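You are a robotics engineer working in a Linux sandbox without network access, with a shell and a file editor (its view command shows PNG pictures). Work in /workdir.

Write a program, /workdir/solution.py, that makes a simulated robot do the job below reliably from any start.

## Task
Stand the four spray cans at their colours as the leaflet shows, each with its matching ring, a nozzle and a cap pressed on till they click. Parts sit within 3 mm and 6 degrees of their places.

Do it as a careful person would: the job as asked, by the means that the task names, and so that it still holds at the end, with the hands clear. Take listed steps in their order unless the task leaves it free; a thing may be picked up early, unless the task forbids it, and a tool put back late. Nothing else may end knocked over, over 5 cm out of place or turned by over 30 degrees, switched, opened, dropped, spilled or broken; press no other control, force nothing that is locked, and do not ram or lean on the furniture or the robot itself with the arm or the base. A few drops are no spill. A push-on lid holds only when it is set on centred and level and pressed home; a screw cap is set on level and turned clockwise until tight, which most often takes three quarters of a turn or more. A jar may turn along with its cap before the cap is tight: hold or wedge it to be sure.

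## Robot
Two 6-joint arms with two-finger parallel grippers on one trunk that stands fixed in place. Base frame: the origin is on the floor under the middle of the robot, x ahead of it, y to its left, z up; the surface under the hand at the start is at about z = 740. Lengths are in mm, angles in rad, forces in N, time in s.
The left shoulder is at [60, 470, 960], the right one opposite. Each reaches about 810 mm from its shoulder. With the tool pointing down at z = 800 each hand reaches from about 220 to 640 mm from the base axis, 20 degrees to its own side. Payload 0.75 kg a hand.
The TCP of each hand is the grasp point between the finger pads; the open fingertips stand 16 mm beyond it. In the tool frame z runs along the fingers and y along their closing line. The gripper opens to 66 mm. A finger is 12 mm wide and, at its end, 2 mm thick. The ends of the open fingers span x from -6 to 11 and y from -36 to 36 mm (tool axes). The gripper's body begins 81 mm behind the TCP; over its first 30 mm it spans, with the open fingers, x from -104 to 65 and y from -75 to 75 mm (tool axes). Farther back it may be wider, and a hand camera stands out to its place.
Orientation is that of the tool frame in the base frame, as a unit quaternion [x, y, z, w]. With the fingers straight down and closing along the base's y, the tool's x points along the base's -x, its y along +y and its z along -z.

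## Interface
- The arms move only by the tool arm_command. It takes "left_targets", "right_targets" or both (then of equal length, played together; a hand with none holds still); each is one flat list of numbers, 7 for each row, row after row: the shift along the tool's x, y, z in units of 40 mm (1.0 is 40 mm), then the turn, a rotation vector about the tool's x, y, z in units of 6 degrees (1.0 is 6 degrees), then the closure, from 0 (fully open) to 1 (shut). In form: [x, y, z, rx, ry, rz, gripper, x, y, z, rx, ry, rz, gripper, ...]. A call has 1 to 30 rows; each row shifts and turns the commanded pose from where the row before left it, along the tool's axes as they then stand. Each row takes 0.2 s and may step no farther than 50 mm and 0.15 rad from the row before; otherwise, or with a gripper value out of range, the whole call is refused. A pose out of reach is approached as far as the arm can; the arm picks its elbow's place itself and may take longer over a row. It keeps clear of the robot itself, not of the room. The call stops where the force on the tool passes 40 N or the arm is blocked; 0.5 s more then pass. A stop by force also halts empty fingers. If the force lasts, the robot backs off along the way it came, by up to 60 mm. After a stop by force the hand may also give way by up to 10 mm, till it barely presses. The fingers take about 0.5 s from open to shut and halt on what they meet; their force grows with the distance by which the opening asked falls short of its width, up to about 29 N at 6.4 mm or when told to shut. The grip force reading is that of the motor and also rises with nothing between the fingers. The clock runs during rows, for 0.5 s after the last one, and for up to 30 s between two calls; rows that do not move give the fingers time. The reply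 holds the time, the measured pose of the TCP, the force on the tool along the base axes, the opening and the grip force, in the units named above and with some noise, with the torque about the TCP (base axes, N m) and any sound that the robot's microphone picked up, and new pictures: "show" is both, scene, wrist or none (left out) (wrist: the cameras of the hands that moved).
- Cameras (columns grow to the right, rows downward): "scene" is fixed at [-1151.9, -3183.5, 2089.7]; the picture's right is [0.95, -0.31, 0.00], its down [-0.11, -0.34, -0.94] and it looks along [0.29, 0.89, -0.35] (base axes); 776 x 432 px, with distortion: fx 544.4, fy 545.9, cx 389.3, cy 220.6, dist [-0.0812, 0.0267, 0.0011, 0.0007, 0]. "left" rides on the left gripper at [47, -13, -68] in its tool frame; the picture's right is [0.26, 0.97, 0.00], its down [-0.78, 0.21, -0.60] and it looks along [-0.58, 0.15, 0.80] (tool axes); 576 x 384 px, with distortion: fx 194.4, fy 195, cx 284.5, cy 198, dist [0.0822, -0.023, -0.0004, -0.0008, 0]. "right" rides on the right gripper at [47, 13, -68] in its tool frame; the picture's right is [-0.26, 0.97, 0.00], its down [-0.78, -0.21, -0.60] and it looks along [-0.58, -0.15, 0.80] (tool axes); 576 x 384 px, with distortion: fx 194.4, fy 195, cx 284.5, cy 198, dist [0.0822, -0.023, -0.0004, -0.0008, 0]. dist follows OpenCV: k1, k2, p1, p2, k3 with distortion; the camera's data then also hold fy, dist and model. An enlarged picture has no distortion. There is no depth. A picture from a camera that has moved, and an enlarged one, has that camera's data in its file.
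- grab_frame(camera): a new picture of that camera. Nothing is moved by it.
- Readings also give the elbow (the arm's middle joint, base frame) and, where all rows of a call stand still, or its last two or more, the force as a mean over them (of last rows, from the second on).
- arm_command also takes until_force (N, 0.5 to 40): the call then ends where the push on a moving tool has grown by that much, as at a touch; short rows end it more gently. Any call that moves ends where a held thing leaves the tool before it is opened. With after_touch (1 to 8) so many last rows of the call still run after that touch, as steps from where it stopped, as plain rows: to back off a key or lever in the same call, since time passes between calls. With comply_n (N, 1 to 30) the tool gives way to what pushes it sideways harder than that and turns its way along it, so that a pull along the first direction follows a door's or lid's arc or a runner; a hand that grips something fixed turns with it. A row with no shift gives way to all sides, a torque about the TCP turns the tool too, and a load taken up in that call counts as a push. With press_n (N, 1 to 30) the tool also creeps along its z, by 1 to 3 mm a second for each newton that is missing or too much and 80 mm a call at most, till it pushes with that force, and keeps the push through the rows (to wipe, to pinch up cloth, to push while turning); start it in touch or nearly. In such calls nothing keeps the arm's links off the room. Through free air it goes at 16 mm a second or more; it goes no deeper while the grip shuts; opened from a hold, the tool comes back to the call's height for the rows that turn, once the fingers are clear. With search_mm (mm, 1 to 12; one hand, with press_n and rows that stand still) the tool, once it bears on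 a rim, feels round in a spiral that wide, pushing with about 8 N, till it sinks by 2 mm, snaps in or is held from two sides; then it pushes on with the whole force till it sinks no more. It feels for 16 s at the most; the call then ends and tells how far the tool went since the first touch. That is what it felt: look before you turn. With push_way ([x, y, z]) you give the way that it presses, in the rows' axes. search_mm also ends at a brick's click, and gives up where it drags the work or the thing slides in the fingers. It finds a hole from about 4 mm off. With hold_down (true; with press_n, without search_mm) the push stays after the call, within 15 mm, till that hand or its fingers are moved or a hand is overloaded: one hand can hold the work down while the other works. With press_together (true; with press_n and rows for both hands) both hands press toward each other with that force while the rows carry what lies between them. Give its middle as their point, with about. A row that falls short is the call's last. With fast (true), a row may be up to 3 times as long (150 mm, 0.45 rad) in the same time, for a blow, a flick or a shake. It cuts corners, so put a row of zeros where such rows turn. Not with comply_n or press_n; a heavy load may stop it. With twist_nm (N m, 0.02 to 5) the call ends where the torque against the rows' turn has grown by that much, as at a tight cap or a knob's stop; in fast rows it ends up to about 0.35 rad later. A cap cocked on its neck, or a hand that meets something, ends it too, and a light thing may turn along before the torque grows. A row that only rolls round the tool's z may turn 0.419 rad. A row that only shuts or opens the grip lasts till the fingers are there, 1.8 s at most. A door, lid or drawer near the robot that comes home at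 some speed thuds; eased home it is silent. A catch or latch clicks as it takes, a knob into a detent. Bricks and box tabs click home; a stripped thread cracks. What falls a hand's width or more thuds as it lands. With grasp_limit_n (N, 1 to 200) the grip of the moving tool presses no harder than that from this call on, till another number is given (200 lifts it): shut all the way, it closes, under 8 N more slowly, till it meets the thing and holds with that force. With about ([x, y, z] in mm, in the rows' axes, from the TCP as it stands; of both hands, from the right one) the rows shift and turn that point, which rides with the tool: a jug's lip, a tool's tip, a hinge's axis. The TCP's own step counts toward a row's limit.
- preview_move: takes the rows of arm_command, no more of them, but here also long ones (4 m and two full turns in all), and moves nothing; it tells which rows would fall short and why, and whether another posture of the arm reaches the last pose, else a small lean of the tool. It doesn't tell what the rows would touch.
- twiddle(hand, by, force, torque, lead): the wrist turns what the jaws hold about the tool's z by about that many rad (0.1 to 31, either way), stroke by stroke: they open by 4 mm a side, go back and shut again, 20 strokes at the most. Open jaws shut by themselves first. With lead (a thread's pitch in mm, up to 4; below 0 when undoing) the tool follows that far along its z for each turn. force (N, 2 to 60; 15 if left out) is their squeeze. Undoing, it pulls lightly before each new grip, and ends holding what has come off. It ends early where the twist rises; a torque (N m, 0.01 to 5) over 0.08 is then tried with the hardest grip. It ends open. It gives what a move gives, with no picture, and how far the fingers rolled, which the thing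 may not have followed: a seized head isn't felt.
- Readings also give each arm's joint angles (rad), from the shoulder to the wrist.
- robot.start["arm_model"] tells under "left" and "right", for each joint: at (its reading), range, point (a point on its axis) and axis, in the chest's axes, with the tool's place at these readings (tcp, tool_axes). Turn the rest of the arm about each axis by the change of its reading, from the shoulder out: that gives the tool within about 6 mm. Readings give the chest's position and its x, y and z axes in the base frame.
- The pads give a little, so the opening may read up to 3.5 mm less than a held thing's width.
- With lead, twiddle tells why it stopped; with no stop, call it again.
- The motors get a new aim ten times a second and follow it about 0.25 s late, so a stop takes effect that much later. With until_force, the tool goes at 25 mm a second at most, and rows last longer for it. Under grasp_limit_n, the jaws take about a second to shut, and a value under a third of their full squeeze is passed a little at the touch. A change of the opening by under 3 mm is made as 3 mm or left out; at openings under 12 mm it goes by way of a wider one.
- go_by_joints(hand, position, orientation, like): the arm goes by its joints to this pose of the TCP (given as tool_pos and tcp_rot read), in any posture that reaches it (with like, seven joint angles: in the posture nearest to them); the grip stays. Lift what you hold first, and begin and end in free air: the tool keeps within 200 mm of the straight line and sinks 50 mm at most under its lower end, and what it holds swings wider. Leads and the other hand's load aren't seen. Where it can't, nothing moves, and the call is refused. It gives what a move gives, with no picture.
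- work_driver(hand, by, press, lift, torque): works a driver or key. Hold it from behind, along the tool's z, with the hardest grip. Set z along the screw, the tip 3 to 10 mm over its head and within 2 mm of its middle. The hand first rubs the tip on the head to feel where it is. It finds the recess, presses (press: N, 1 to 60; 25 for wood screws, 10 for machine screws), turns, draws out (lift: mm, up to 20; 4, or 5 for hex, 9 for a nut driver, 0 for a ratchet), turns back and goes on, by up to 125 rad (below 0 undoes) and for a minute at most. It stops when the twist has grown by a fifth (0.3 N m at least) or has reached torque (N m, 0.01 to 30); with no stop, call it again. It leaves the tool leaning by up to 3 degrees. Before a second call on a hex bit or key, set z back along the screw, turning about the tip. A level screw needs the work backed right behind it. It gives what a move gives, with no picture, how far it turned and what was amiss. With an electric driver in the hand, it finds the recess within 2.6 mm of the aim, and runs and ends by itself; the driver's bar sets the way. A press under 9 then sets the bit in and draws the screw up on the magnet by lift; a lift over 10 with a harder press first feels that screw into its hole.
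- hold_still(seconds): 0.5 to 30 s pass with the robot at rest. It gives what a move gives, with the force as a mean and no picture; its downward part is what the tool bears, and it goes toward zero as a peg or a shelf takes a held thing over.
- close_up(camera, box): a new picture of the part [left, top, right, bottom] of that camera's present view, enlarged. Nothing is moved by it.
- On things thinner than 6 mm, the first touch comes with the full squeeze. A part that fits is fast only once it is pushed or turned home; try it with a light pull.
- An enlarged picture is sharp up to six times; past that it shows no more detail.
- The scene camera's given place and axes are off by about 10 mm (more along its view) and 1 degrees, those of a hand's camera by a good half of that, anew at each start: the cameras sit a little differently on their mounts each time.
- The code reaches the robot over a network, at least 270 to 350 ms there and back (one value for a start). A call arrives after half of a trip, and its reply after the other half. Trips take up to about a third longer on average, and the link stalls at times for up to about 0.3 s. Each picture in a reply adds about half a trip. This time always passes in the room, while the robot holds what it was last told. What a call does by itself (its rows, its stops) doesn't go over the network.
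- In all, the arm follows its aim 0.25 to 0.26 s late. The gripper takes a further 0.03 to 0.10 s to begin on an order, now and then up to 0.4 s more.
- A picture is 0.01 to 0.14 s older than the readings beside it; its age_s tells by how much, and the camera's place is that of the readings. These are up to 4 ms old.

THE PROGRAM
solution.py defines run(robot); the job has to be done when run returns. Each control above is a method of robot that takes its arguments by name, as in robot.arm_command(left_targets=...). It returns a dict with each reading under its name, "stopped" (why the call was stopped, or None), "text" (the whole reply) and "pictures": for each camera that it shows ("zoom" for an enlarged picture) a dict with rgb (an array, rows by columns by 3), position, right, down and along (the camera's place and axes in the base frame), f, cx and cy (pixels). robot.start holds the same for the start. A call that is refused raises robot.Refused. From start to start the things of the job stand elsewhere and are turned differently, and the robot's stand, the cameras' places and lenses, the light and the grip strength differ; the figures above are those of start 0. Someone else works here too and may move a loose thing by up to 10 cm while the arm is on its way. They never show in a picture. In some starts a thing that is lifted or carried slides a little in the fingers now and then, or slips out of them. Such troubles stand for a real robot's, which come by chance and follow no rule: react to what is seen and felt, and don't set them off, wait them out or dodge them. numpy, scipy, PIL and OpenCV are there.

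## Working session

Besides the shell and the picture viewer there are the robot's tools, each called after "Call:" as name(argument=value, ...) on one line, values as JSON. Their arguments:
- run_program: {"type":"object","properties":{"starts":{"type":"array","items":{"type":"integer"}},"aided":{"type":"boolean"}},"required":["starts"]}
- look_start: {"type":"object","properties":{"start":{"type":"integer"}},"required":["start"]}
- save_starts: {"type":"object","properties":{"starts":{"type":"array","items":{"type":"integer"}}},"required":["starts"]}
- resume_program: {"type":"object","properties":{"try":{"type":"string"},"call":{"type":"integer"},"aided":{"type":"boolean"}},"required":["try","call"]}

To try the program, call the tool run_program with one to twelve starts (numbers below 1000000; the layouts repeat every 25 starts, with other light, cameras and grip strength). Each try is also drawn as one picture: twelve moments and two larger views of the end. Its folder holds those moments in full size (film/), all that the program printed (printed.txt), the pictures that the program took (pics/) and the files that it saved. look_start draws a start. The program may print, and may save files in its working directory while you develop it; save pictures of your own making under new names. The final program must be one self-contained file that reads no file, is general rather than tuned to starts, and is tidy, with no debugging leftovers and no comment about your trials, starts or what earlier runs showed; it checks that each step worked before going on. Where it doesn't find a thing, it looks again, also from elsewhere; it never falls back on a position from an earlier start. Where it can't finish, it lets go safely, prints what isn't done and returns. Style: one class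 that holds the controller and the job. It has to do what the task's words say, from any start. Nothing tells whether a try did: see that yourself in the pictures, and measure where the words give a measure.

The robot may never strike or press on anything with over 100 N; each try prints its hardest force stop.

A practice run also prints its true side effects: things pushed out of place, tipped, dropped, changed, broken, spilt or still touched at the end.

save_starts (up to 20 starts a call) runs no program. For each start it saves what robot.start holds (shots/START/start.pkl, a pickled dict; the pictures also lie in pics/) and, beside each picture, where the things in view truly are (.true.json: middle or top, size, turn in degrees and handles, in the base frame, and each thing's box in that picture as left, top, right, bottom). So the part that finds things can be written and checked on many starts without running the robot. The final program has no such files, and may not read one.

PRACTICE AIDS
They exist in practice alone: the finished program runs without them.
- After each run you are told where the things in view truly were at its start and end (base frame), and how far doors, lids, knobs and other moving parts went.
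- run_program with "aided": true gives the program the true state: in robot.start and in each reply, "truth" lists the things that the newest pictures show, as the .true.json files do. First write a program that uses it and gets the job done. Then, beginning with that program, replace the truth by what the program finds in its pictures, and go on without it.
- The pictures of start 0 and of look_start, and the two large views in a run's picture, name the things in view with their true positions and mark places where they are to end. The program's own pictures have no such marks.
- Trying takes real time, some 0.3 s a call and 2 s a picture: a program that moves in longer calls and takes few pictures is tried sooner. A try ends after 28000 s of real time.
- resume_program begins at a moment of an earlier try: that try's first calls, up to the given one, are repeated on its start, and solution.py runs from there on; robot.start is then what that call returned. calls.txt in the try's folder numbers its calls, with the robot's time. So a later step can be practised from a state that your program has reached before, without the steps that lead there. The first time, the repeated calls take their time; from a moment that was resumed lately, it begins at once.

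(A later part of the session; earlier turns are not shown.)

```bash
cd /workdir; cat > lay.py <<'E'
import json,pickle,glob,numpy as np
def truth(s):
    th={}
    for c in ['scene','left','right']:
        for t in json.load(open(f'shots/{s}/pics/000_{c}.true.json'))['things']:
            th[(t['name'],tuple(t['centre']))]=t
    return list(th.values())
if __name__=='__main__':
  for s in range(25):
    T=truth(s)
    d=pickle.load(open(f'shots/{s}/start.pkl','rb'))
    print('==',s,len(T),d['left_tool_pos'],d['right_tool_pos'])
    for k in ['stand','board','leaflet','can','cap','ring','nozzle']:
        L=[t for t in T if t['name'].split()[-1]==k]
        if L: print('  ',k,' '.join((t['name'][0] if k in('can','ring') else '')+'(%d,%d,%d'%tuple(t['centre'])+(',y%d'%t['yaw'] if k in ('stand','board','leaflet') or t['tilt'] else '')+(',T%d'%t['tilt'] if t['tilt'] else '')+')' for t in L))
    o=[t['name'] for t in T if t['name'].split()[-1] not in ['stand','board','leaflet','can','cap','ring','nozzle']]
    if o: print(o)
E
python3 lay.py
```

```text
== 0 16 [324.7, 141.1, 1017.4] [355.2, -220.8, 1038.5]
   stand (550,-52,764,y-89)
   can r(425,151,813) y(531,386,805) g(559,176,813) b(445,259,813)
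   cap (503,-277,763) (503,-465,755) (636,-305,763)
   ring r(445,-95,754) y(443,71,754) g(434,-181,754) b(461,-10,754)
   nozzle (393,15,755) (367,-25,755) (368,-85,755) (369,-145,755)
== 1 16 [378.8, 258.6, 1072.3] [285.2, -53.2, 1074.8]
   stand (490,50,764,y-90)
   can r(462,301,813) y(535,403,813) g(552,315,813) b(378,363,813)
   cap (400,-223,763) (419,-308,763) (503,-214,763)
   ring r(385,9,754) y(341,250,754) g(370,-73,754) b(385,92,754)
   nozzle (308,140,755) (326,105,755) (308,20,755) (308,-40,755)
== 2 16 [377.9, 275.5, 1045.8] [343.4, -86.0, 987.7]
   stand (523,49,764,y95)
   can r(410,303,813) y(499,541,766,y-178,T90) g(548,318,813) b(388,534,766,y178,T90)
   cap (429,-187,763) (439,-342,760,y-127,T19) (523,-206,763)
   ring r(386,15,754) y(359,225,754) g(382,-127,754) b(383,98,754)
   nozzle (304,143,755) (306,83,755) (308,23,755) (338,-36,755)
== 3 16 [335.5, 113.7, 1030.0] [324.8, -141.4, 1045.2]
   stand (587,-47,764,y-89)
   can r(445,204,813) y(584,432,766,y-176,T90) g(659,194,813) b(480,324,813)
   cap (493,-296,763) (528,-429,763) (679,-308,763)
   ring r(482,-90,754) y(451,115,754) g(496,-208,754) b(481,-7,754)
   nozzle (413,39,755) (429,-43,755) (405,-79,755) (406,-139,755)
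== 4 16 [407.9, 339.5, 1013.4] [353.4, -1.9, 958.2]
   stand (443,100,764,y-91)
   can r(376,345,813) y(412,441,813) g(510,330,813) b(299,388,813)
   cap (297,-180,763) (370,-224,763) (433,-128,763)
   ring r(338,60,754) y(309,243,754) g(332,-41,754) b(324,140,754)
   nozzle (262,192,755) (262,132,755) (261,72,755) (260,12,755)
== 5 16 [332.6, 121.9, 995.2] [367.7, -198.8, 1023.9]
   stand (541,-49,764,y-92)
   can r(512,182,813) y(561,325,813) g(593,157,813) b(433,238,813)
   cap (395,-240,763) (481,-401,763) (575,-264,763)
   ring r(434,-86,754) y(425,126,754) g(432,-169,754) b(437,-3,754)
   nozzle (362,47,755) (376,-8,755) (358,-73,755) (356,-133,755)
== 6 15 [374.5, 312.2, 1069.2] [352.8, -23.2, 958.5]
   stand (440,50,764,y-90)
   board (370,50,744,y-90)
   leaflet (664,70,873,y-89)
   can r(304,248,813) y(449,540,766,y-1,T90) g(453,262,813) b(349,428,813)
   cap (293,-225,763) (405,-271,763) (433,-169,763) (440,-356,759,y-21,T15)
   ring r(335,9,754) y(335,175,754) g(324,-67,754) b(335,92,754)
== 7 16 [449.6, 309.4, 1017.7] [284.6, -55.0, 1051.3]
   stand (599,39,764,y-90)
   can r(470,249,813) y(534,474,805) g(600,270,813) b(452,383,813)
   cap (501,-232,763) (559,-302,763) (652,-178,763)
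   ring r(494,-2,754) y(495,164,754) g(469,-128,754) b(495,81,754)
   nozzle (418,130,755) (418,70,755) (419,33,755) (417,-50,755)
== 8 16 [318.7, 154.5, 1036.4] [377.4, -180.1, 1005.4]
   stand (540,-50,764,y-90)
   can r(470,195,813) y(569,430,766,y-175,T90) g(603,199,813) b(461,447,766,y-2,T90)
   cap (487,-287,763) (476,-354,763) (624,-290,763)
   ring r(435,-91,754) y(392,147,754) g(431,-196,754) b(435,-8,754)
   nozzle (377,15,755) (358,-20,755) (358,-80,755) (358,-140,755)
== 9 16 [338.7, 103.1, 1018.6] [320.5, -150.5, 1032.7]
   stand (490,-50,764,y-90)
   can r(324,155,813) y(457,272,813) g(511,165,813) b(326,236,813)
   cap (433,-293,763) (455,-398,763) (542,-295,763)
   ring r(385,-91,754) y(385,75,754) g(332,-253,754) b(385,-8,754)
   nozzle (308,40,755) (308,-20,755) (308,-80,755) (308,-140,755)
== 10 16 [275.6, 92.1, 1082.9] [380.8, -172.2, 987.3]
   stand (591,-48,764,y-91)
   can r(527,199,813) y(594,448,766,y-179,T90) g(654,231,813) b(435,374,805)
   cap (449,-322,763) (526,-360,763) (639,-300,763)
   ring r(466,-87,754) y(444,121,754) g(458,-209,754) b(487,-3,754)
   nozzle (419,36,755) (410,-13,755) (408,-73,755) (407,-133,755)
== 11 16 [274.0, 96.5, 1071.5] [318.2, -155.2, 1048.1]
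   stand (532,-57,764,y-91)
   can r(347,163,813) y(481,276,813) g(526,170,813) b(343,434,766,y180,T90)
   cap (371,-319,763) (420,-375,763) (568,-292,763)
   ring r(385,-91,754) y(385,75,754) g(366,-210,754) b(408,-6,754)
   nozzle (308,40,755) (318,-15,755) (316,-90,755) (308,-140,755)
== 12 16 [395.0, 257.7, 1040.5] [268.8, -108.9, 1073.8]
   stand (490,0,764,y-90)
   can r(382,216,813) y(491,288,813) g(571,262,813) b(362,365,813)
   cap (472,-216,763) (420,-325,763) (542,-225,763)
   ring r(368,-73,754) y(385,125,754) g(350,-184,754) b(385,42,754)
   nozzle (308,90,755) (308,30,755) (308,-30,755) (308,-90,755)
== 13 16 [344.5, 80.0, 993.3] [354.3, -222.1, 1044.4]
   stand (497,-96,764,y-90)
   can r(381,142,813) y(411,340,805) g(553,220,813) b(418,239,813)
   cap (361,-356,763) (465,-435,763) (506,-305,763)
   ring r(392,-137,754) y(392,29,754) g(392,-220,754) b(392,-54,754)
   nozzle (315,-6,755) (331,-66,755) (315,-126,755) (315,-186,755)
== 14 16 [363.1, 268.0, 993.3] [350.3, -49.3, 959.9]
   stand (588,57,764,y-89)
   can r(473,266,813) y(613,410,813) g(570,294,813) b(477,543,766,y2,T90)
   cap (477,-197,763) (564,-277,763) (628,-207,763)
   ring r(483,14,754) y(480,180,754) g(456,-100,754) b(482,97,754)
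   nozzle (404,143,755) (405,83,755) (411,32,755) (408,-37,755)
== 15 16 [299.2, 190.2, 1085.6] [341.9, -89.6, 994.2]
   stand (440,0,764,y-90)
   can r(299,243,813) y(474,352,813) g(500,272,813) b(358,367,813)
   cap (386,-262,763) (398,-406,759,y-122,T15) (502,-213,763)
   ring r(335,-41,754) y(335,125,754) g(299,-172,754) b(335,42,754)
   nozzle (258,90,755) (258,30,755) (258,-3,755) (258,-90,755)
== 16 16 [318.5, 154.7, 1063.3] [337.3, -108.4, 1016.6]
   stand (489,-5,764,y-90)
   can r(417,240,813) y(474,481,766,y-176,T90) g(485,236,813) b(373,480,766,y-176,T90)
   cap (359,-299,763) (451,-322,763) (483,-231,763)
   ring r(384,-46,754) y(325,186,754) g(371,-169,754) b(375,70,754)
   nozzle (307,84,755) (310,48,755) (307,-36,755) (308,-96,755)
== 17 16 [398.7, 125.1, 960.3] [335.1, -113.6, 1031.9]
   stand (540,-50,764,y-90)
   can r(513,186,813) y(578,387,805) g(611,222,813) b(389,453,766,y-1,T90)
   cap (407,-274,763) (484,-381,763) (532,-274,763)
   ring r(435,-91,754) y(442,107,754) g(435,-174,754) b(435,-8,754)
   nozzle (358,40,755) (385,-24,755) (358,-62,755) (379,-138,755)
== 18 16 [321.2, 149.6, 1043.3] [390.9, -147.8, 960.9]
   stand (490,-50,764,y-90)
   can r(383,186,813) y(509,337,813) g(537,195,813) b(420,311,813)
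   cap (402,-272,763) (433,-407,763) (528,-321,763)
   ring r(357,-88,754) y(385,75,754) g(385,-174,754) b(385,-8,754)
   nozzle (308,40,755) (336,-29,755) (308,-80,755) (324,-141,755)
== 19 16 [355.7, 220.3, 1032.6] [348.6, -60.3, 1025.6]
   stand (490,50,764,y-90)
   can r(420,295,813) y(525,409,813) g(538,294,813) b(443,419,813)
   cap (365,-175,763) (420,-275,763) (460,-199,763)
   ring r(385,9,754) y(334,270,754) g(385,-74,754) b(367,110,754)
   nozzle (308,140,755) (303,58,755) (308,20,755) (308,-40,755)
== 20 16 [264.6, 119.5, 1087.1] [328.9, -131.1, 1019.7]
   stand (493,-6,764,y-90)
   can r(334,244,813) y(439,481,766,y-2,T90) g(524,239,813) b(332,477,766,y0,T90)
   cap (374,-257,763) (435,-360,763) (513,-214,763)
   ring r(387,-46,754) y(370,149,754) g(380,-165,754) b(388,37,754)
   nozzle (311,86,755) (311,26,755) (310,-34,755) (310,-94,755)
== 21 16 [340.2, 98.0, 999.2] [324.3, -142.1, 1001.2]
   stand (440,-50,764,y-90)
   can r(370,195,813) y(468,442,766,y-8,T90) g(526,211,813) b(360,335,813)
   cap (300,-314,763) (370,-375,763) (490,-265,763)
   ring r(347,-73,754) y(293,152,754) g(311,-216,754) b(335,-8,754)
   nozzle (258,40,755) (258,-20,755) (258,-80,755) (258,-140,755)
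== 22 16 [338.4, 245.8, 1081.6] [350.8, -44.9, 959.1]
   stand (497,57,764,y-90)
   can r(428,302,813) y(524,547,766,y175,T90) g(528,302,813) b(431,420,813)
   cap (355,-171,763) (460,-414,755) (543,-154,763)
   ring r(392,17,754) y(372,211,754) g(385,-92,754) b(392,100,754)
   nozzle (315,148,755) (331,91,755) (321,1,755) (315,-32,755)
== 23 16 [321.9, 148.7, 1021.0] [335.2, -113.3, 1034.7]
   stand (488,-42,764,y-89)
   can r(438,198,813) y(376,383,805) g(547,214,813) b(334,235,813)
   cap (329,-271,763) (434,-356,763) (472,-268,763)
   ring r(383,-84,754) y(353,126,754) g(384,-167,754) b(382,-1,754)
   nozzle (305,46,755) (305,-14,755) (306,-74,755) (307,-134,755)
== 24 16 [347.3, 337.3, 1033.7] [353.1, -15.4, 959.2]
   stand (490,100,764,y-90)
   can r(366,299,813) y(461,465,813) g(546,349,813) b(345,392,813)
   cap (386,-145,763) (437,-320,755) (560,-119,763)
   ring r(364,40,754) y(385,225,754) g(339,-54,754) b(385,142,754)
   nozzle (308,190,755) (308,130,755) (308,70,755) (308,10,755)
```

```bash
cd /workdir; cat > mont.py <<'E'
import sys,cv2,numpy as np
def mont(files,out,cols=2,scale=1.0,rot=False):
    ims=[]
    for f in files:
        im=cv2.imread(f) if isinstance(f,str) else f
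        if rot: im=im[::-1,::-1]
        im=cv2.resize(im,None,fx=scale,fy=scale,interpolation=cv2.INTER_CUBIC if scale>1 else cv2.INTER_AREA)
        if isinstance(f,str): cv2.putText(im,f[-28:],(3,12),0,0.45,(0,255,255),1)
        ims.append(im)
    h=max(i.shape[0] for i in ims);w=max(i.shape[1] for i in ims)
    rows=(len(ims)+cols-1)//cols
    M=np.zeros((rows*h,cols*w,3),np.uint8)
    for k,i in enumerate(ims):
        M[k//cols*h:k//cols*h+i.shape[0],k%cols*w:k%cols*w+i.shape[1]]=i
    cv2.imwrite(out,M)
if __name__=='__main__':
    mont(sys.argv[4:],sys.argv[1],int(sys.argv[2]),abs(float(sys.argv[3])),float(sys.argv[3])<0)
E
python3 mont.py /tmp/a.png 2 -1.3 shots/{2,6,11}/pics/000_{left,right}.png
```

```text
(no output)
```

View /tmp/a.png

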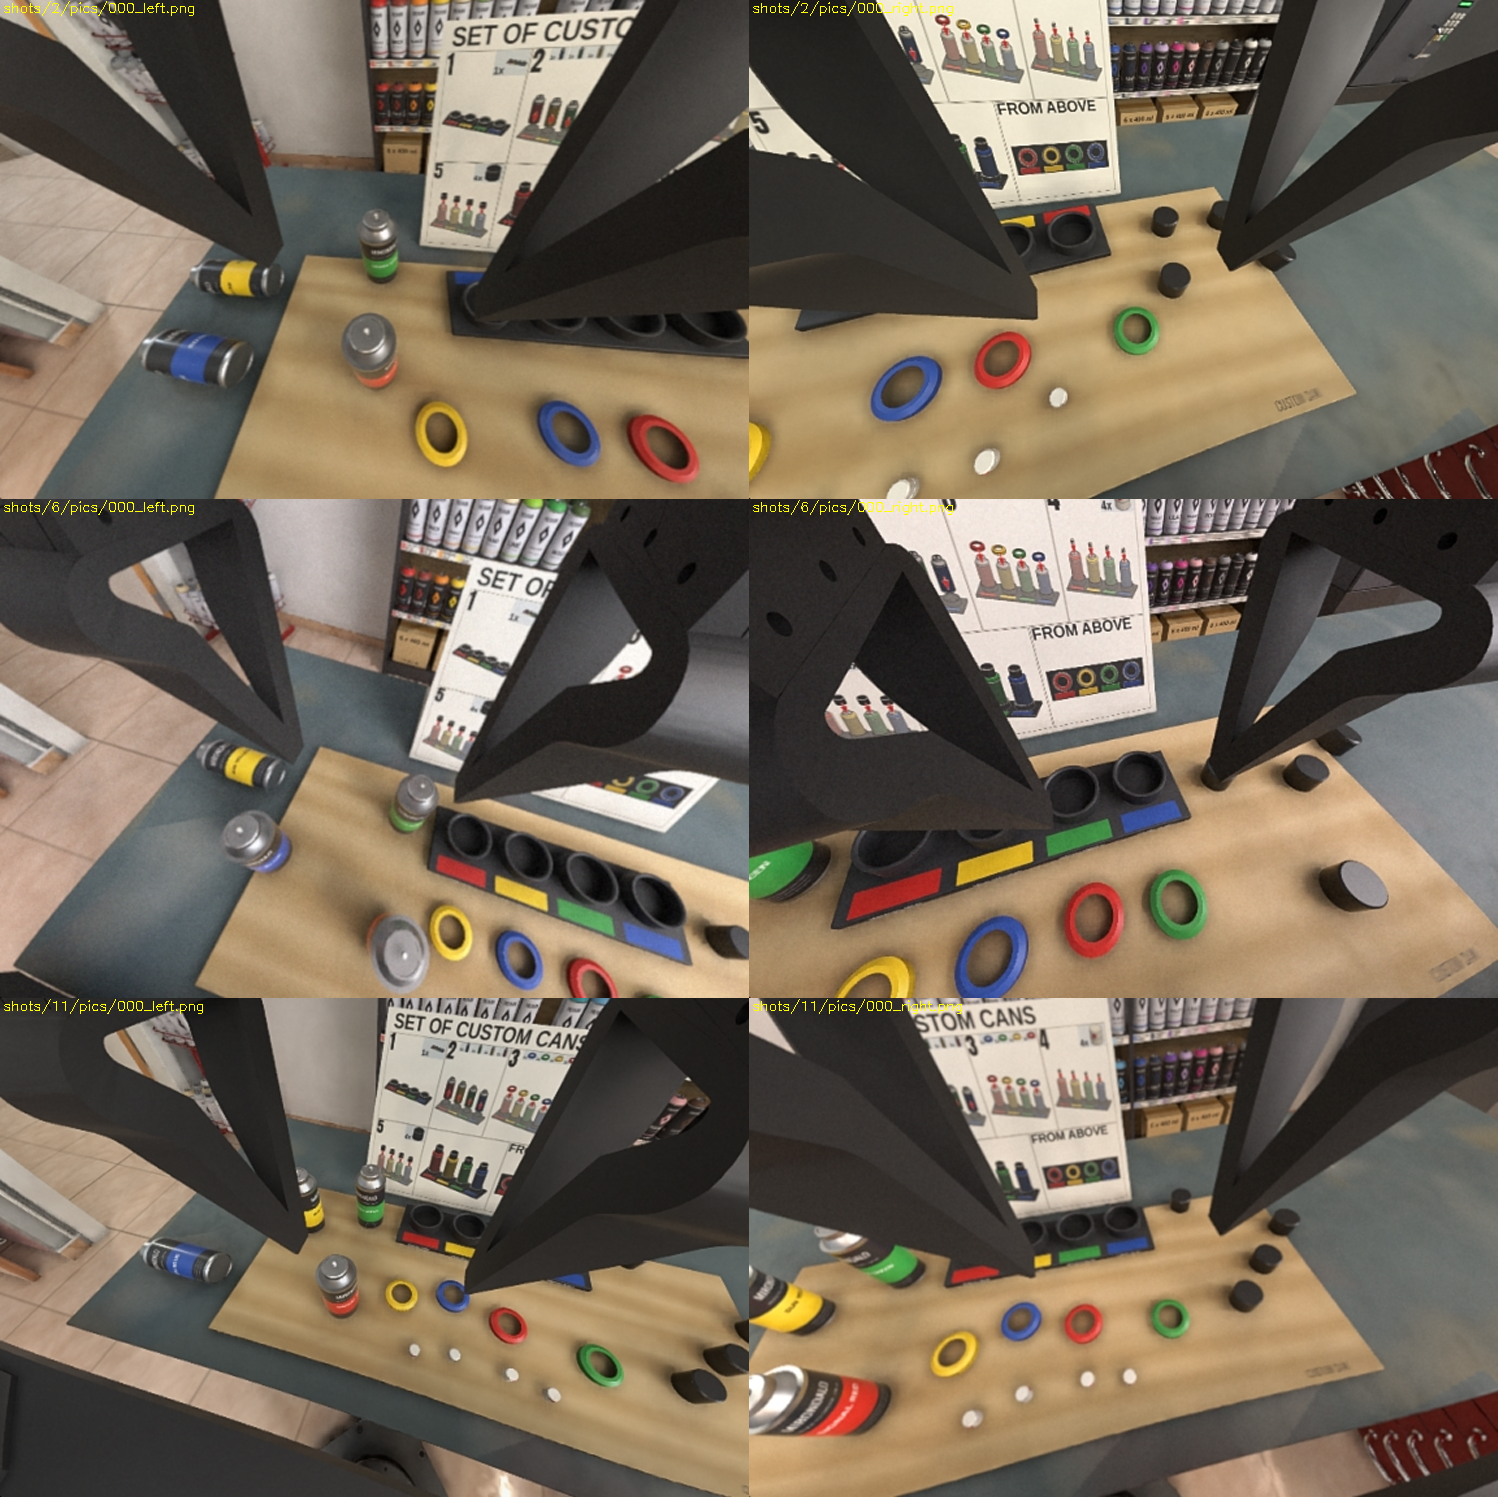

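```bash
cd /workdir; mkdir -p dev; cat > dev/base.py <<'E'
import numpy as np, cv2, pickle, time
from scipy.spatial.transform import Rotation as Rot
np.set_printoptions(precision=2,suppress=True,linewidth=200)
DOWN=np.diag([-1.,1,-1])
def rz(a): return Rot.from_euler('z',a,degrees=True).as_matrix()
def ry(a): return Rot.from_euler('y',a,degrees=True).as_matrix()
def rx(a): return Rot.from_euler('x',a,degrees=True).as_matrix()
class Base:
    def __init__(s,robot):
        s.r=robot; s.last=dict(robot.start); s.log=[]
        s.cmd={h:s.pose(h) for h in('left','right')}
        s.g={'left':0.,'right':0.}
    def pose(s,h):
        return np.array(s.last[h+'_tool_pos'],float),Rot.from_quat(s.last[h+'_tcp_rot']).as_matrix()
    def call(s,name,**k):
        o=getattr(s.r,name)(**k); s.last.update(o); s.log.append((name,k,o,{h:(s.cmd[h][0].copy(),s.cmd[h][1].copy()) for h in s.cmd})); return o
    def rows(s,h,p,R,g=None,step=40,ang=0.14,n=None):
        p0,R0=s.cmd[h]; p=np.array(p,float)
        if R is None: R=R0
        if g is not None: s.g[h]=g
        rv=Rot.from_matrix(R0.T@R).as_rotvec()
        if n is None: n=max(1,int(np.ceil(max(np.linalg.norm(p-p0)/step,np.linalg.norm(rv)/ang))))
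        out=[];Rc=R0
        for i in range(n):
            out.append(list(Rc.T@(p-p0)/n/40)+list(rv/n/np.radians(6))+[s.g[h]])
            Rc=Rc@Rot.from_rotvec(rv/n).as_matrix()
        s.cmd[h]=(p,R)
        return out
    def move(s,h,p,R=None,g=None,step=40,ang=0.14,n=None,still=0,v=True,**k):
        rows=s.rows(h,p,R,g,step,ang,n)+[[0]*6+[s.g[h]]]*still
        for i in range(0,len(rows),30):
            o=s.call('arm_command',**{h+'_targets':[float(x) for r in rows[i:i+30] for x in r]},**k)
            if o['stopped']: break
        if v: s.rep(h,o)
        return o
    def rep(s,h,o):
        p,R=s.pose(h)
        print('t%.1f'%o['time_s'],h,'cmd',s.cmd[h][0],'err',p-s.cmd[h][0],np.degrees(Rot.from_matrix(R@s.cmd[h][1].T).as_rotvec()),'F',o.get(h+'_contact_force'),'w',o.get(h+'_width'),o.get(h+'_grip_force'),o['stopped'] or '', [l for l in o['text'].split('\n') if not l.startswith(('left_','right_','time_s','chest','pictures','truth'))] or '')
    def save(s): pickle.dump((s.r.start,s.log),open('log.pkl','wb'))
E
cat > dev/ex1.py <<'E'
def run(robot):
    b=Base(robot)
    o=b.move('left',[300,400,1050],DOWN); print(o['text']); print(o.keys())
    o=b.move('right',[450,-50,1000],ry(-30)@rz(15)@DOWN,show='wrist'); 
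    o=b.call('close_up',camera='right',box=[170,60,400,260]); print(o['text']); print({k:(v if k!='rgb' else v.shape) for k,v in o['pictures']['zoom'].items()})
    o=b.move('right',[520,-50,920],ry(-40)@rz(15)@DOWN,show='wrist'); 
    o=b.call('close_up',camera='right',box=[0,0,576,384]); print({k:(v if k!='rgb' else v.shape) for k,v in o['pictures']['zoom'].items()})
    o=b.move('right',[520,-50,920],None,g=1,still=3,show='wrist'); 
    o=b.call('close_up',camera='right',box=[0,0,576,384])
    o=b.move('right',[400,-50,850],DOWN,g=0,show='wrist')
    o=b.call('close_up',camera='right',box=[200,100,392,228]); print({k:(v if k!='rgb' else v.shape) for k,v in o['pictures']['zoom'].items()})
    for i in range(3):
        o=b.move('right',[400,-50,850],DOWN)
    for i in range(5):
        o=b.move('right',[400+i,-50,850],DOWN)
    o=b.call('close_up',camera='scene',box=[420,160,550,260])
    b.save()
E
cat dev/base.py dev/ex1.py > solution.py
```

```text
(no output)
```

Call:
run_program(starts=[0], aided=true)

```text
start 0: the program ran to its end; ended at 22 s after 18 calls; force stops 0; side effects: none; picture: runs/004_start0/film.png
truly, at the start (base frame, mm): can stand middle [550.0, -52.0, 764.0], turned -89.0 degrees; red spray can middle [425.0, 151.0, 813.0], turned 81.0 degrees; yellow spray can middle [531.0, 386.0, 805.0], turned 2.0 degrees; green spray can middle [559.0, 176.0, 813.0], turned 90.0 degrees; blue spray can middle [445.0, 259.0, 813.0], turned -10.0 degrees; red colour ring middle [445.0, -95.0, 754.0], turned -89.0 degrees; white nozzle middle [393.0, 15.0, 755.0], turned -21.0 degrees; black safety cap middle [503.0, -277.0, 763.0], turned 88.0 degrees; yellow colour ring middle [443.0, 71.0, 754.0], turned -89.0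 degrees; white nozzle middle [367.0, -25.0, 755.0], turned -89.0 degrees; black safety cap middle [503.0, -465.0, 755.0], turned 21.0 degrees; green colour ring middle [434.0, -181.0, 754.0], turned 12.0 degrees; white nozzle middle [368.0, -85.0, 755.0], turned -89.0 degrees; black safety cap middle [636.0, -305.0, 763.0], turned -48.0 degrees; blue colour ring middle [461.0, -10.0, 754.0], turned 95.0 degrees; white nozzle middle [369.0, -145.0, 755.0], turned -89.0 degrees
truly, at the end (base frame, mm): can stand middle [550.0, -52.0, 764.0], turned -89.0 degrees; red spray can middle [425.0, 151.0, 813.0], turned 81.0 degrees; yellow spray can middle [531.0, 386.0, 805.0], turned 2.0 degrees; green spray can middle [559.0, 176.0, 813.0], turned 90.0 degrees; blue spray can middle [445.0, 259.0, 813.0], turned -10.0 degrees; red colour ring middle [445.0, -95.0, 754.0], turned -89.0 degrees; white nozzle middle [393.0, 15.0, 755.0], turned -21.0 degrees; black safety cap middle [503.0, -277.0, 763.0], turned 88.0 degrees; yellow colour ring middle [443.0, 71.0, 754.0], turned -89.0 degrees; white nozzle middle [367.0, -25.0, 755.0], turned -89.0 degrees; black safety cap middle [503.0, -465.0, 755.0], turned 21.0 degrees; green colour ring middle [434.0, -181.0, 754.0], turned 12.0 degrees; white nozzle middle [368.0, -85.0, 755.0], turned -89.0 degrees; black safety cap middle [636.0, -305.0, 763.0], turned -48.0 degrees; blue colour ring middle [461.0, -10.0, 754.0], turned 95.0 degrees; white nozzle middle [369.0, -145.0, 755.0], turned -89.0 degrees
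0.01]), 'down': array([0.41, 0.01, 0.91]), 'along': array([ 0.91, -0.  , -0.41]), 'f': 384.2, 'cx': 286.7, 'cy': 262.8, 'age_s': 0.024, 'rgb': (384, 576, 3)}
t6.2 right cmd [520. -50. 920.] err [-4.3  1.6  5.7] [ 0.01  0.12 -0.2 ] F [-0.3, 1.2, 1.7] w 66.0 0.1  ["right joints allow a turn about the tool's z of: [2.094, -3.84]"]
{'position': array([435.6, -48.5, 944.4]), 'right': array([-0.,  1., -0.]), 'down': array([0.23, 0.  , 0.97]), 'along': array([ 0.97, -0.  , -0.23]), 'f': 202.5, 'cx': 281.8, 'cy': 198.1, 'age_s': 0.023, 'rgb': (384, 576, 3)}
t9.0 right cmd [520. -50. 920.] err [-3.   2.   3.8] [ 0.25 -0.07 -0.11] F [0.7, 2.7, 2.6] w 0.0 20.3  ["right joints allow a turn about the tool's z of: [2.094, -3.84]"]
t11.8 right cmd [400. -50. 850.] err [3.8 1.7 6.3] [ 0.34 -1.15  0.23] F [0.9, 1.7, 1.1] w 66.0 0.0  ["right joints allow a turn about the tool's z of: [2.094, -3.84]"]
{'position': array([354.7, -36.3, 921.8]), 'right': array([0.25, 0.97, 0.01]), 'down': array([ 0.77, -0.21,  0.61]), 'along': array([ 0.59, -0.15, -0.79]), 'f': 594.2, 'cx': 254.2, 'cy': 292.8, 'age_s': 0.042, 'rgb': (384, 576, 3)}
t13.6 right cmd [400. -50. 850.] err [2.8 1.5 5.1] [ 0.34 -0.92  0.11] F [0.3, 1.2, 1.0] w 66.0 0.0  ["right joints allow a turn about the tool's z of: [2.094, -3.84]"]
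t14.7 right cmd [400. -50. 850.] err [2.6 1.2 4.7] [ 0.23 -0.92  0.11] F [0.6, 0.1, 1.8] w 66.0 0.0  ["right joints allow a turn about the tool's z of: [2.094, -3.84]"]
t15.8 right cmd [400. -50. 850.] err [2.2 1.  4.3] [ 0.23 -0.8   0.11] F [0.4, -0.7, 0.7] w 66.0 0.1  ["right joints allow a turn about the tool's z of: [2.094, -3.84]"]
t16.8 right cmd [400. -50. 850.] err [2.1 0.8 4. ] [ 0.11 -0.8   0.11] F [0.2, 0.3, 1.2] w 66.0 0.0  ["right joints allow a turn about the tool's z of: [2.094, -3.84]"]
t17.9 right cmd [401. -50. 850.] err [0.9 0.2 3.6] [ 0.   -0.57  0.11] F [-3.9, -3.9, 0.1] w 66.0 0.1  ["right joints allow a turn about the tool's z of: [2.094, -3.84]"]
t19.0 right cmd [402. -50. 850.] err [-0.2 -0.2  2.4] [-0.11 -0.34  0.  ] F [-5.4, -4.2, -0.4] w 66.0 0.0  ["right joints allow a turn about the tool's z of: [2.094, -3.84]"]
t20.1 right cmd [403. -50. 850.] err [-0.3 -0.1  1.3] [-0.11 -0.34  0.  ] F [-6.6, -7.1, 0.4] w 66.0 0.0  ["right joints allow a turn about the tool's z of: [2.094, -3.84]"]
t21.1 right cmd [404. -50. 850.] err [-0.4  0.   1.5] [-0.11 -0.34  0.  ] F [-7.5, -7.4, -0.6] w 66.0 0.0  ["right joints allow a turn about the tool's z of: [2.094, -3.84]"]
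```

```bash
cd /workdir/runs/004_start0; ls . pics; head -c 2500 printed.txt; cat calls.txt | cut -c1-200 | head -8
```

```text
.:
calls.txt
film
film.png
log.pkl
pics
printed.txt
solution.py

pics:
000_left.json
000_left.png
000_right.json
000_right.png
000_scene.json
000_scene.png
002_right.json
002_right.png
003_zoom.json
003_zoom.png
004_right.json
004_right.png
006_zoom.json
006_zoom.png
007_right.json
007_right.png
008_zoom.json
008_zoom.png
009_right.json
009_right.png
011_zoom.json
011_zoom.png
021_zoom.json
021_zoom.png
t2.1 left cmd [ 300.  400. 1050.] err [ 5.5 -0.1 -1.4] [-0.34  0.46 -0.11] F [4.8, -1.0, 1.5] w 66.0 0.0  ["left joints allow a turn about the tool's z of: [3.316, -2.793]"]
time_s: 2.1
left_tool_pos: [305.5, 399.9, 1048.6]
left_tcp_rot: [0.001, 1.0, -0.003, -0.004]
left_contact_force: [4.8, -1.0, 1.5]
left_moment: [-0.04, -0.14, 0.01]
left_width: 66.0
left_grip_force: 0.0
left_joint angles: [0.272, -0.337, 0.0, 1.955, 0.007, 1.531, 0.269]
left_elbow: [18.9, 481.8, 1263.0]
right_tool_pos: [355.2, -220.8, 1038.4]
right_tcp_rot: [0.0, 1.0, -0.003, -0.003]
right_contact_force: [0.7, 0.6, -0.1]
right_moment: [-0.01, -0.04, -0.02]
right_width: 66.0
right_grip_force: 0.1
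right_joint angles: [0.7, 0.098, 0.0, 1.52, 0.0, 1.534, 0.7]
right_elbow: [128.1, -413.0, 1252.9]
left joints allow a turn about the tool's z of: [3.316, -2.793]
chest position: [-0.0, -0.0, 960.0]
chest axes: [[1.0, 0.0, 0.0], [0.0, 1.0, 0.0], [0.0, 0.0, 1.0]]
dict_keys(['stopped', 'text', 'time_s', 'left_tool_pos', 'left_tcp_rot', 'left_contact_force', 'left_moment', 'left_width', 'left_grip_force', 'left_joint angles', 'left_elbow', 'right_tool_pos', 'right_tcp_rot', 'right_contact_force', 'right_moment', 'right_width', 'right_grip_force', 'right_joint angles', 'right_elbow', "left joints allow a turn about the tool's z of", 'chest position', 'chest axes', 'truth', 'pictures'])
t4.0 right cmd [ 450.  -50. 1000.] err [-3.7 -4.8 -2.7] [-0.31  0.87 -0.25] F [-5.5, -6.5, -1.2] w 66.0 0.1  ["right joints allow a turn about the tool's z of: [2.269, -3.84]"]
1.98 times; it has an f, cx and cy of its own
{'position': array([ 372.7,  -53.3, 1031.8]), 'right': array([ 0.  ,  1.  , -0.01]), 'down': array([0.41, 0.01, 0.91]), 'along': array([ 0.91, -0.  , -0.41]), 'f': 384.2, 'cx': 286.7, 'cy': 262.8, 'age_s': 0.024, 'rgb': (384, 576, 3)}
t6.2 right cmd [520. -50. 920.] err [-4.3  1.6  5.7] [ 0.01  0.12 -0.2 ] F [-0.3, 1.2, 1.7] w 66.0 0.1  ["right joints allow a turn about the tool's z of: [2.094, -3.84]"]
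{'position': array([435.6, -48.5, 944.4]), 'right': array([-0.,  1., -0.]), 'down': array([0.23, 0.  , 0.97]), 'along': array([ 0.97, -0.  , -0.23]), 'f': 202.5, 'cx': 281.8, 'cy': 198.1, 'age_s': 0.023, 'rgb': (384, 576, 3)}
t9.0 right cmd [520. -50. 920.] err [-3.   2.   3.8] [ 0.25 -0.07 -0.11] F [0.7, 2.7, 2.6] w 0.0 20.3  ["right joints allow a turn about the tool's z of: [2.094, -3.84]"]
t11.8 right cmd [400. -50. 850.] err [3.8 1.7 6.3] [ 0.34 -1.15  0.23] F [0.9, 1.7, 1.1] w 66.0 0.0  ["right 1 2.1 s arm_command
2 4.0 s arm_command
3 4.5 s close_up
4 6.2 s arm_command
5 6.7 s close_up
6 9.0 s arm_command
7 9.6 s close_up
8 11.8 s arm_command
```

```bash
cd /workdir; P=runs/004_start0/pics; python3 mont.py /tmp/a.png 2 -1.5 $P/003_zoom.png $P/006_zoom.png $P/008_zoom.png $P/009_right.png $P/011_zoom.png $P/021_zoom.png
```

```text
(no output)
```

View /tmp/a.png

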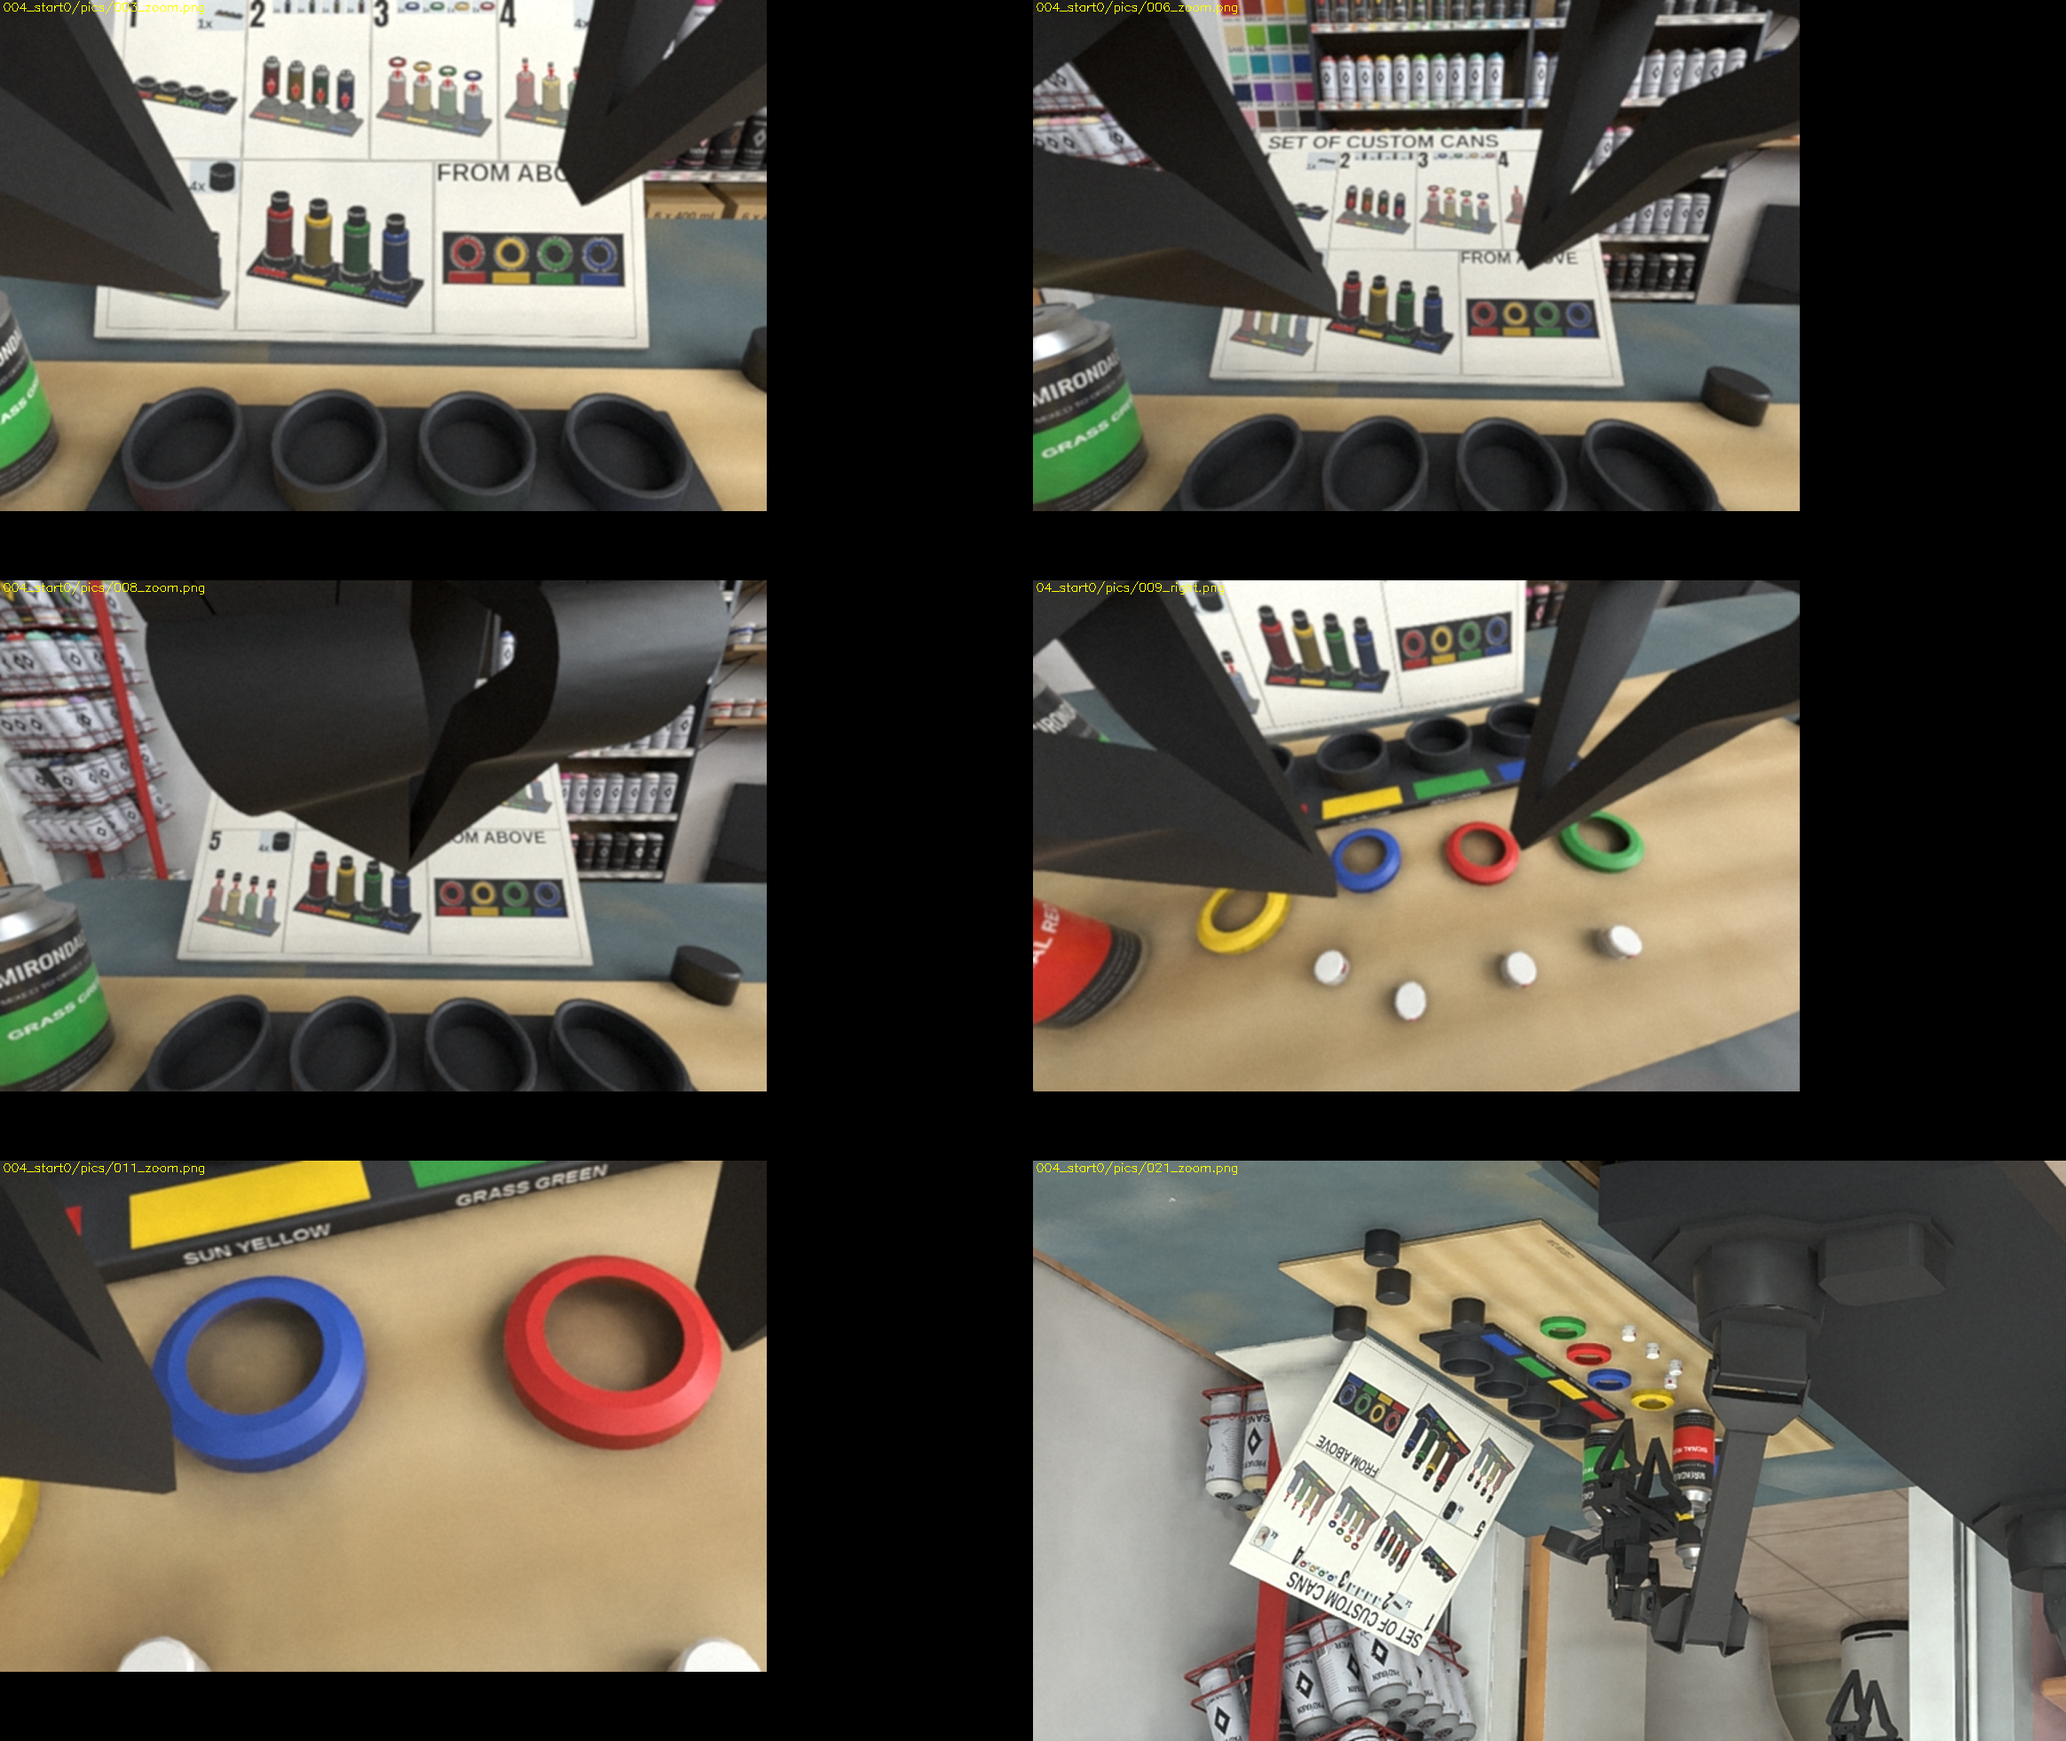

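```bash
cd /workdir; cat >> dev/base.py <<'E'
    def pix(s,pic,P):
        d=np.array(P,float)-pic['position']; z=d@pic['along']
        x,y=d@pic['right']/z,d@pic['down']/z
        k=pic.get('dist',np.zeros(5)); r2=x*x+y*y; m=1+k[0]*r2+k[1]*r2*r2
        return np.array([pic['cx']+pic['f']*x*m,pic['cy']+pic.get('fy',pic['f'])*y*m])
    def zoom(s,cam,u,v,k):
        w,h=(776,432) if cam=='scene' else (576,384)
        a,b=w/k/2,h/k/2
        u=min(max(u,a),w-a); v=min(max(v,b),h-b)
        return s.call('close_up',camera=cam,box=[int(round(u-a)),int(round(v-b)),int(round(u+a)),int(round(v+b))])['pictures']['zoom']
E
cat > dev/ex1.py <<'E'
def run(robot):
    b=Base(robot)
    o=b.move('left',[300,400,1050],DOWN)
    o=b.move('right',[620,-50,1000],ry(-65)@rz(15)@DOWN,show='wrist'); 
    p=o['pictures']['right']
    for P in ([810,-190,930],[810,-90,930],[810,20,930],[810,120,930],[730,100,810],[730,-20,810],[730,-160,810]):
        b.zoom('right',*b.pix(p,P),4)
    o=b.move('right',[400,-50,1000],DOWN)
    o=b.move('right',[372,-85,790],rz(15)@DOWN,show='wrist'); p=o['pictures']['right']
    b.zoom('right',*b.pix(p,[368,-85,755]),3)
    o=b.move('right',[372,-85,790],rz(100)@DOWN,show='wrist'); p=o['pictures']['right']
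    b.zoom('right',*b.pix(p,[368,-85,755]),3)
    o=b.move('right',[400,-200,1000],DOWN)
    o=b.move('left',[425,151,1000],DOWN)
    o=b.move('left',[425,151,910],DOWN,show='wrist'); p=o['pictures']['left']
    b.zoom('left',*b.pix(p,[425,151,870]),2.5)
    o=b.move('left',[500,176,930],ry(-45)@rz(-15)@DOWN,show='wrist'); p=o['pictures']['left']
    b.zoom('left',*b.pix(p,[559,176,860]),3)
    b.save()
E
cat dev/base.py dev/ex1.py > solution.py
```

```text
(no output)
```

Call:
run_program(starts=[0], aided=true)

```text
start 0: the program ran to its end; ended at 29 s after 20 calls; force stops 0; side effects: none; picture: runs/005_start0/film.png
truly, at the start (base frame, mm): can stand middle [550.0, -52.0, 764.0], turned -89.0 degrees; red spray can middle [425.0, 151.0, 813.0], turned 81.0 degrees; yellow spray can middle [531.0, 386.0, 805.0], turned 2.0 degrees; green spray can middle [559.0, 176.0, 813.0], turned 90.0 degrees; blue spray can middle [445.0, 259.0, 813.0], turned -10.0 degrees; red colour ring middle [445.0, -95.0, 754.0], turned -89.0 degrees; white nozzle middle [393.0, 15.0, 755.0], turned -21.0 degrees; black safety cap middle [503.0, -277.0, 763.0], turned 88.0 degrees; yellow colour ring middle [443.0, 71.0, 754.0], turned -89.0 degrees; white nozzle middle [367.0, -25.0, 755.0], turned -89.0 degrees; black safety cap middle [503.0, -465.0, 755.0], turned 21.0 degrees; green colour ring middle [434.0, -181.0, 754.0], turned 12.0 degrees; white nozzle middle [368.0, -85.0, 755.0], turned -89.0 degrees; black safety cap middle [636.0, -305.0, 763.0], turned -48.0 degrees; blue colour ring middle [461.0, -10.0, 754.0], turned 95.0 degrees; white nozzle middle [369.0, -145.0, 755.0], turned -89.0 degrees
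truly, at the end (base frame, mm): can stand middle [550.0, -52.0, 764.0], turned -89.0 degrees; red spray can middle [425.0, 151.0, 813.0], turned 81.0 degrees; yellow spray can middle [531.0, 386.0, 805.0], turned 2.0 degrees; green spray can middle [559.0, 176.0, 813.0], turned 90.0 degrees; blue spray can middle [445.0, 259.0, 813.0], turned -10.0 degrees; red colour ring middle [445.0, -95.0, 754.0], turned -89.0 degrees; white nozzle middle [393.0, 15.0, 755.0], turned -21.0 degrees; black safety cap middle [503.0, -277.0, 763.0], turned 88.0 degrees; yellow colour ring middle [443.0, 71.0, 754.0], turned -89.0 degrees; white nozzle middle [367.0, -25.0, 755.0], turned -89.0 degrees; black safety cap middle [503.0, -465.0, 755.0], turned 21.0 degrees; green colour ring middle [434.0, -181.0, 754.0], turned 12.0 degrees; white nozzle middle [368.0, -85.0, 755.0], turned -89.0 degrees; black safety cap middle [636.0, -305.0, 763.0], turned -48.0 degrees; blue colour ring middle [461.0, -10.0, 754.0], turned 95.0 degrees; white nozzle middle [369.0, -145.0, 755.0], turned -89.0 degrees
t2.1 left cmd [ 300.  400. 1050.] err [ 5.5 -0.1 -1.4] [-0.34  0.46 -0.11] F [4.8, -1.0, 1.5] w 66.0 0.0  ["left joints allow a turn about the tool's z of: [3.316, -2.793]"]
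t4.8 right cmd [ 620.  -50. 1000.] err [-1.9  1.6  1.4] [-0.2   1.03 -0.09] F [-8.0, -7.3, 0.0] w 66.0 0.1  ["right joints allow a turn about the tool's z of: [1.92, -4.014]"]
t11.5 right cmd [ 400.  -50. 1000.] err [  2.6   2.8 -18.4] [-1.72  0.34  0.23] F [6.1, 8.1, 1.0] w 66.0 0.0  ["right joints allow a turn about the tool's z of: [2.094, -3.84]"]
t13.6 right cmd [372. -85. 790.] err [ 3.9 -0.7  9.2] [ 0.27 -0.31 -0.07] F [0.9, 1.0, 2.5] w 66.0 0.0  ["right joints allow a turn about the tool's z of: [2.443, -3.665]"]
t17.4 right cmd [372. -85. 790.] err [ 2.3 -0.2  3.9] [ 0.12 -0.4  -0.51] F [-0.5, -0.6, 0.9] w 66.0 0.0  ["right joints allow a turn about the tool's z of: [3.84, -2.094]"]
t21.6 right cmd [ 400. -200. 1000.] err [ -2.5   0.3 -13.9] [-1.03  1.26  0.69] F [-0.3, 0.2, -3.4] w 66.0 0.1  ["right joints allow a turn about the tool's z of: [2.269, -3.665]"]
t24.0 left cmd [ 425.  151. 1000.] err [-2.4  4.   3.9] [-0.34  0.    0.  ] F [-5.7, 4.3, -3.1] w 66.0 0.1  ["left joints allow a turn about the tool's z of: [3.665, -2.269]"]
t25.5 left cmd [425. 151. 910.] err [ 0.6 -1.8 10. ] [-0.46 -0.23  0.11] F [1.7, -0.1, 1.6] w 66.0 0.0  ["left joints allow a turn about the tool's z of: [3.665, -2.269]"]
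t28.3 left cmd [500. 176. 930.] err [ -0.6  -0.6 -10.7] [0.41 1.58 0.45] F [4.8, -4.6, -1.2] w 66.0 0.1  ["left joints allow a turn about the tool's z of: [4.189, -1.92]"]
```

```bash
cd /workdir; P=runs/005_start0/pics; ls $P/*zoom.png; Z=($P/*zoom.png); python3 mont.py /tmp/a.png 3 -1 ${Z[@]}
```

```text
runs/005_start0/pics/003_zoom.png
runs/005_start0/pics/005_zoom.png
runs/005_start0/pics/006_zoom.png
runs/005_start0/pics/007_zoom.png
runs/005_start0/pics/008_zoom.png
runs/005_start0/pics/009_zoom.png
runs/005_start0/pics/010_zoom.png
runs/005_start0/pics/014_zoom.png
runs/005_start0/pics/017_zoom.png
runs/005_start0/pics/022_zoom.png
runs/005_start0/pics/024_zoom.png
```

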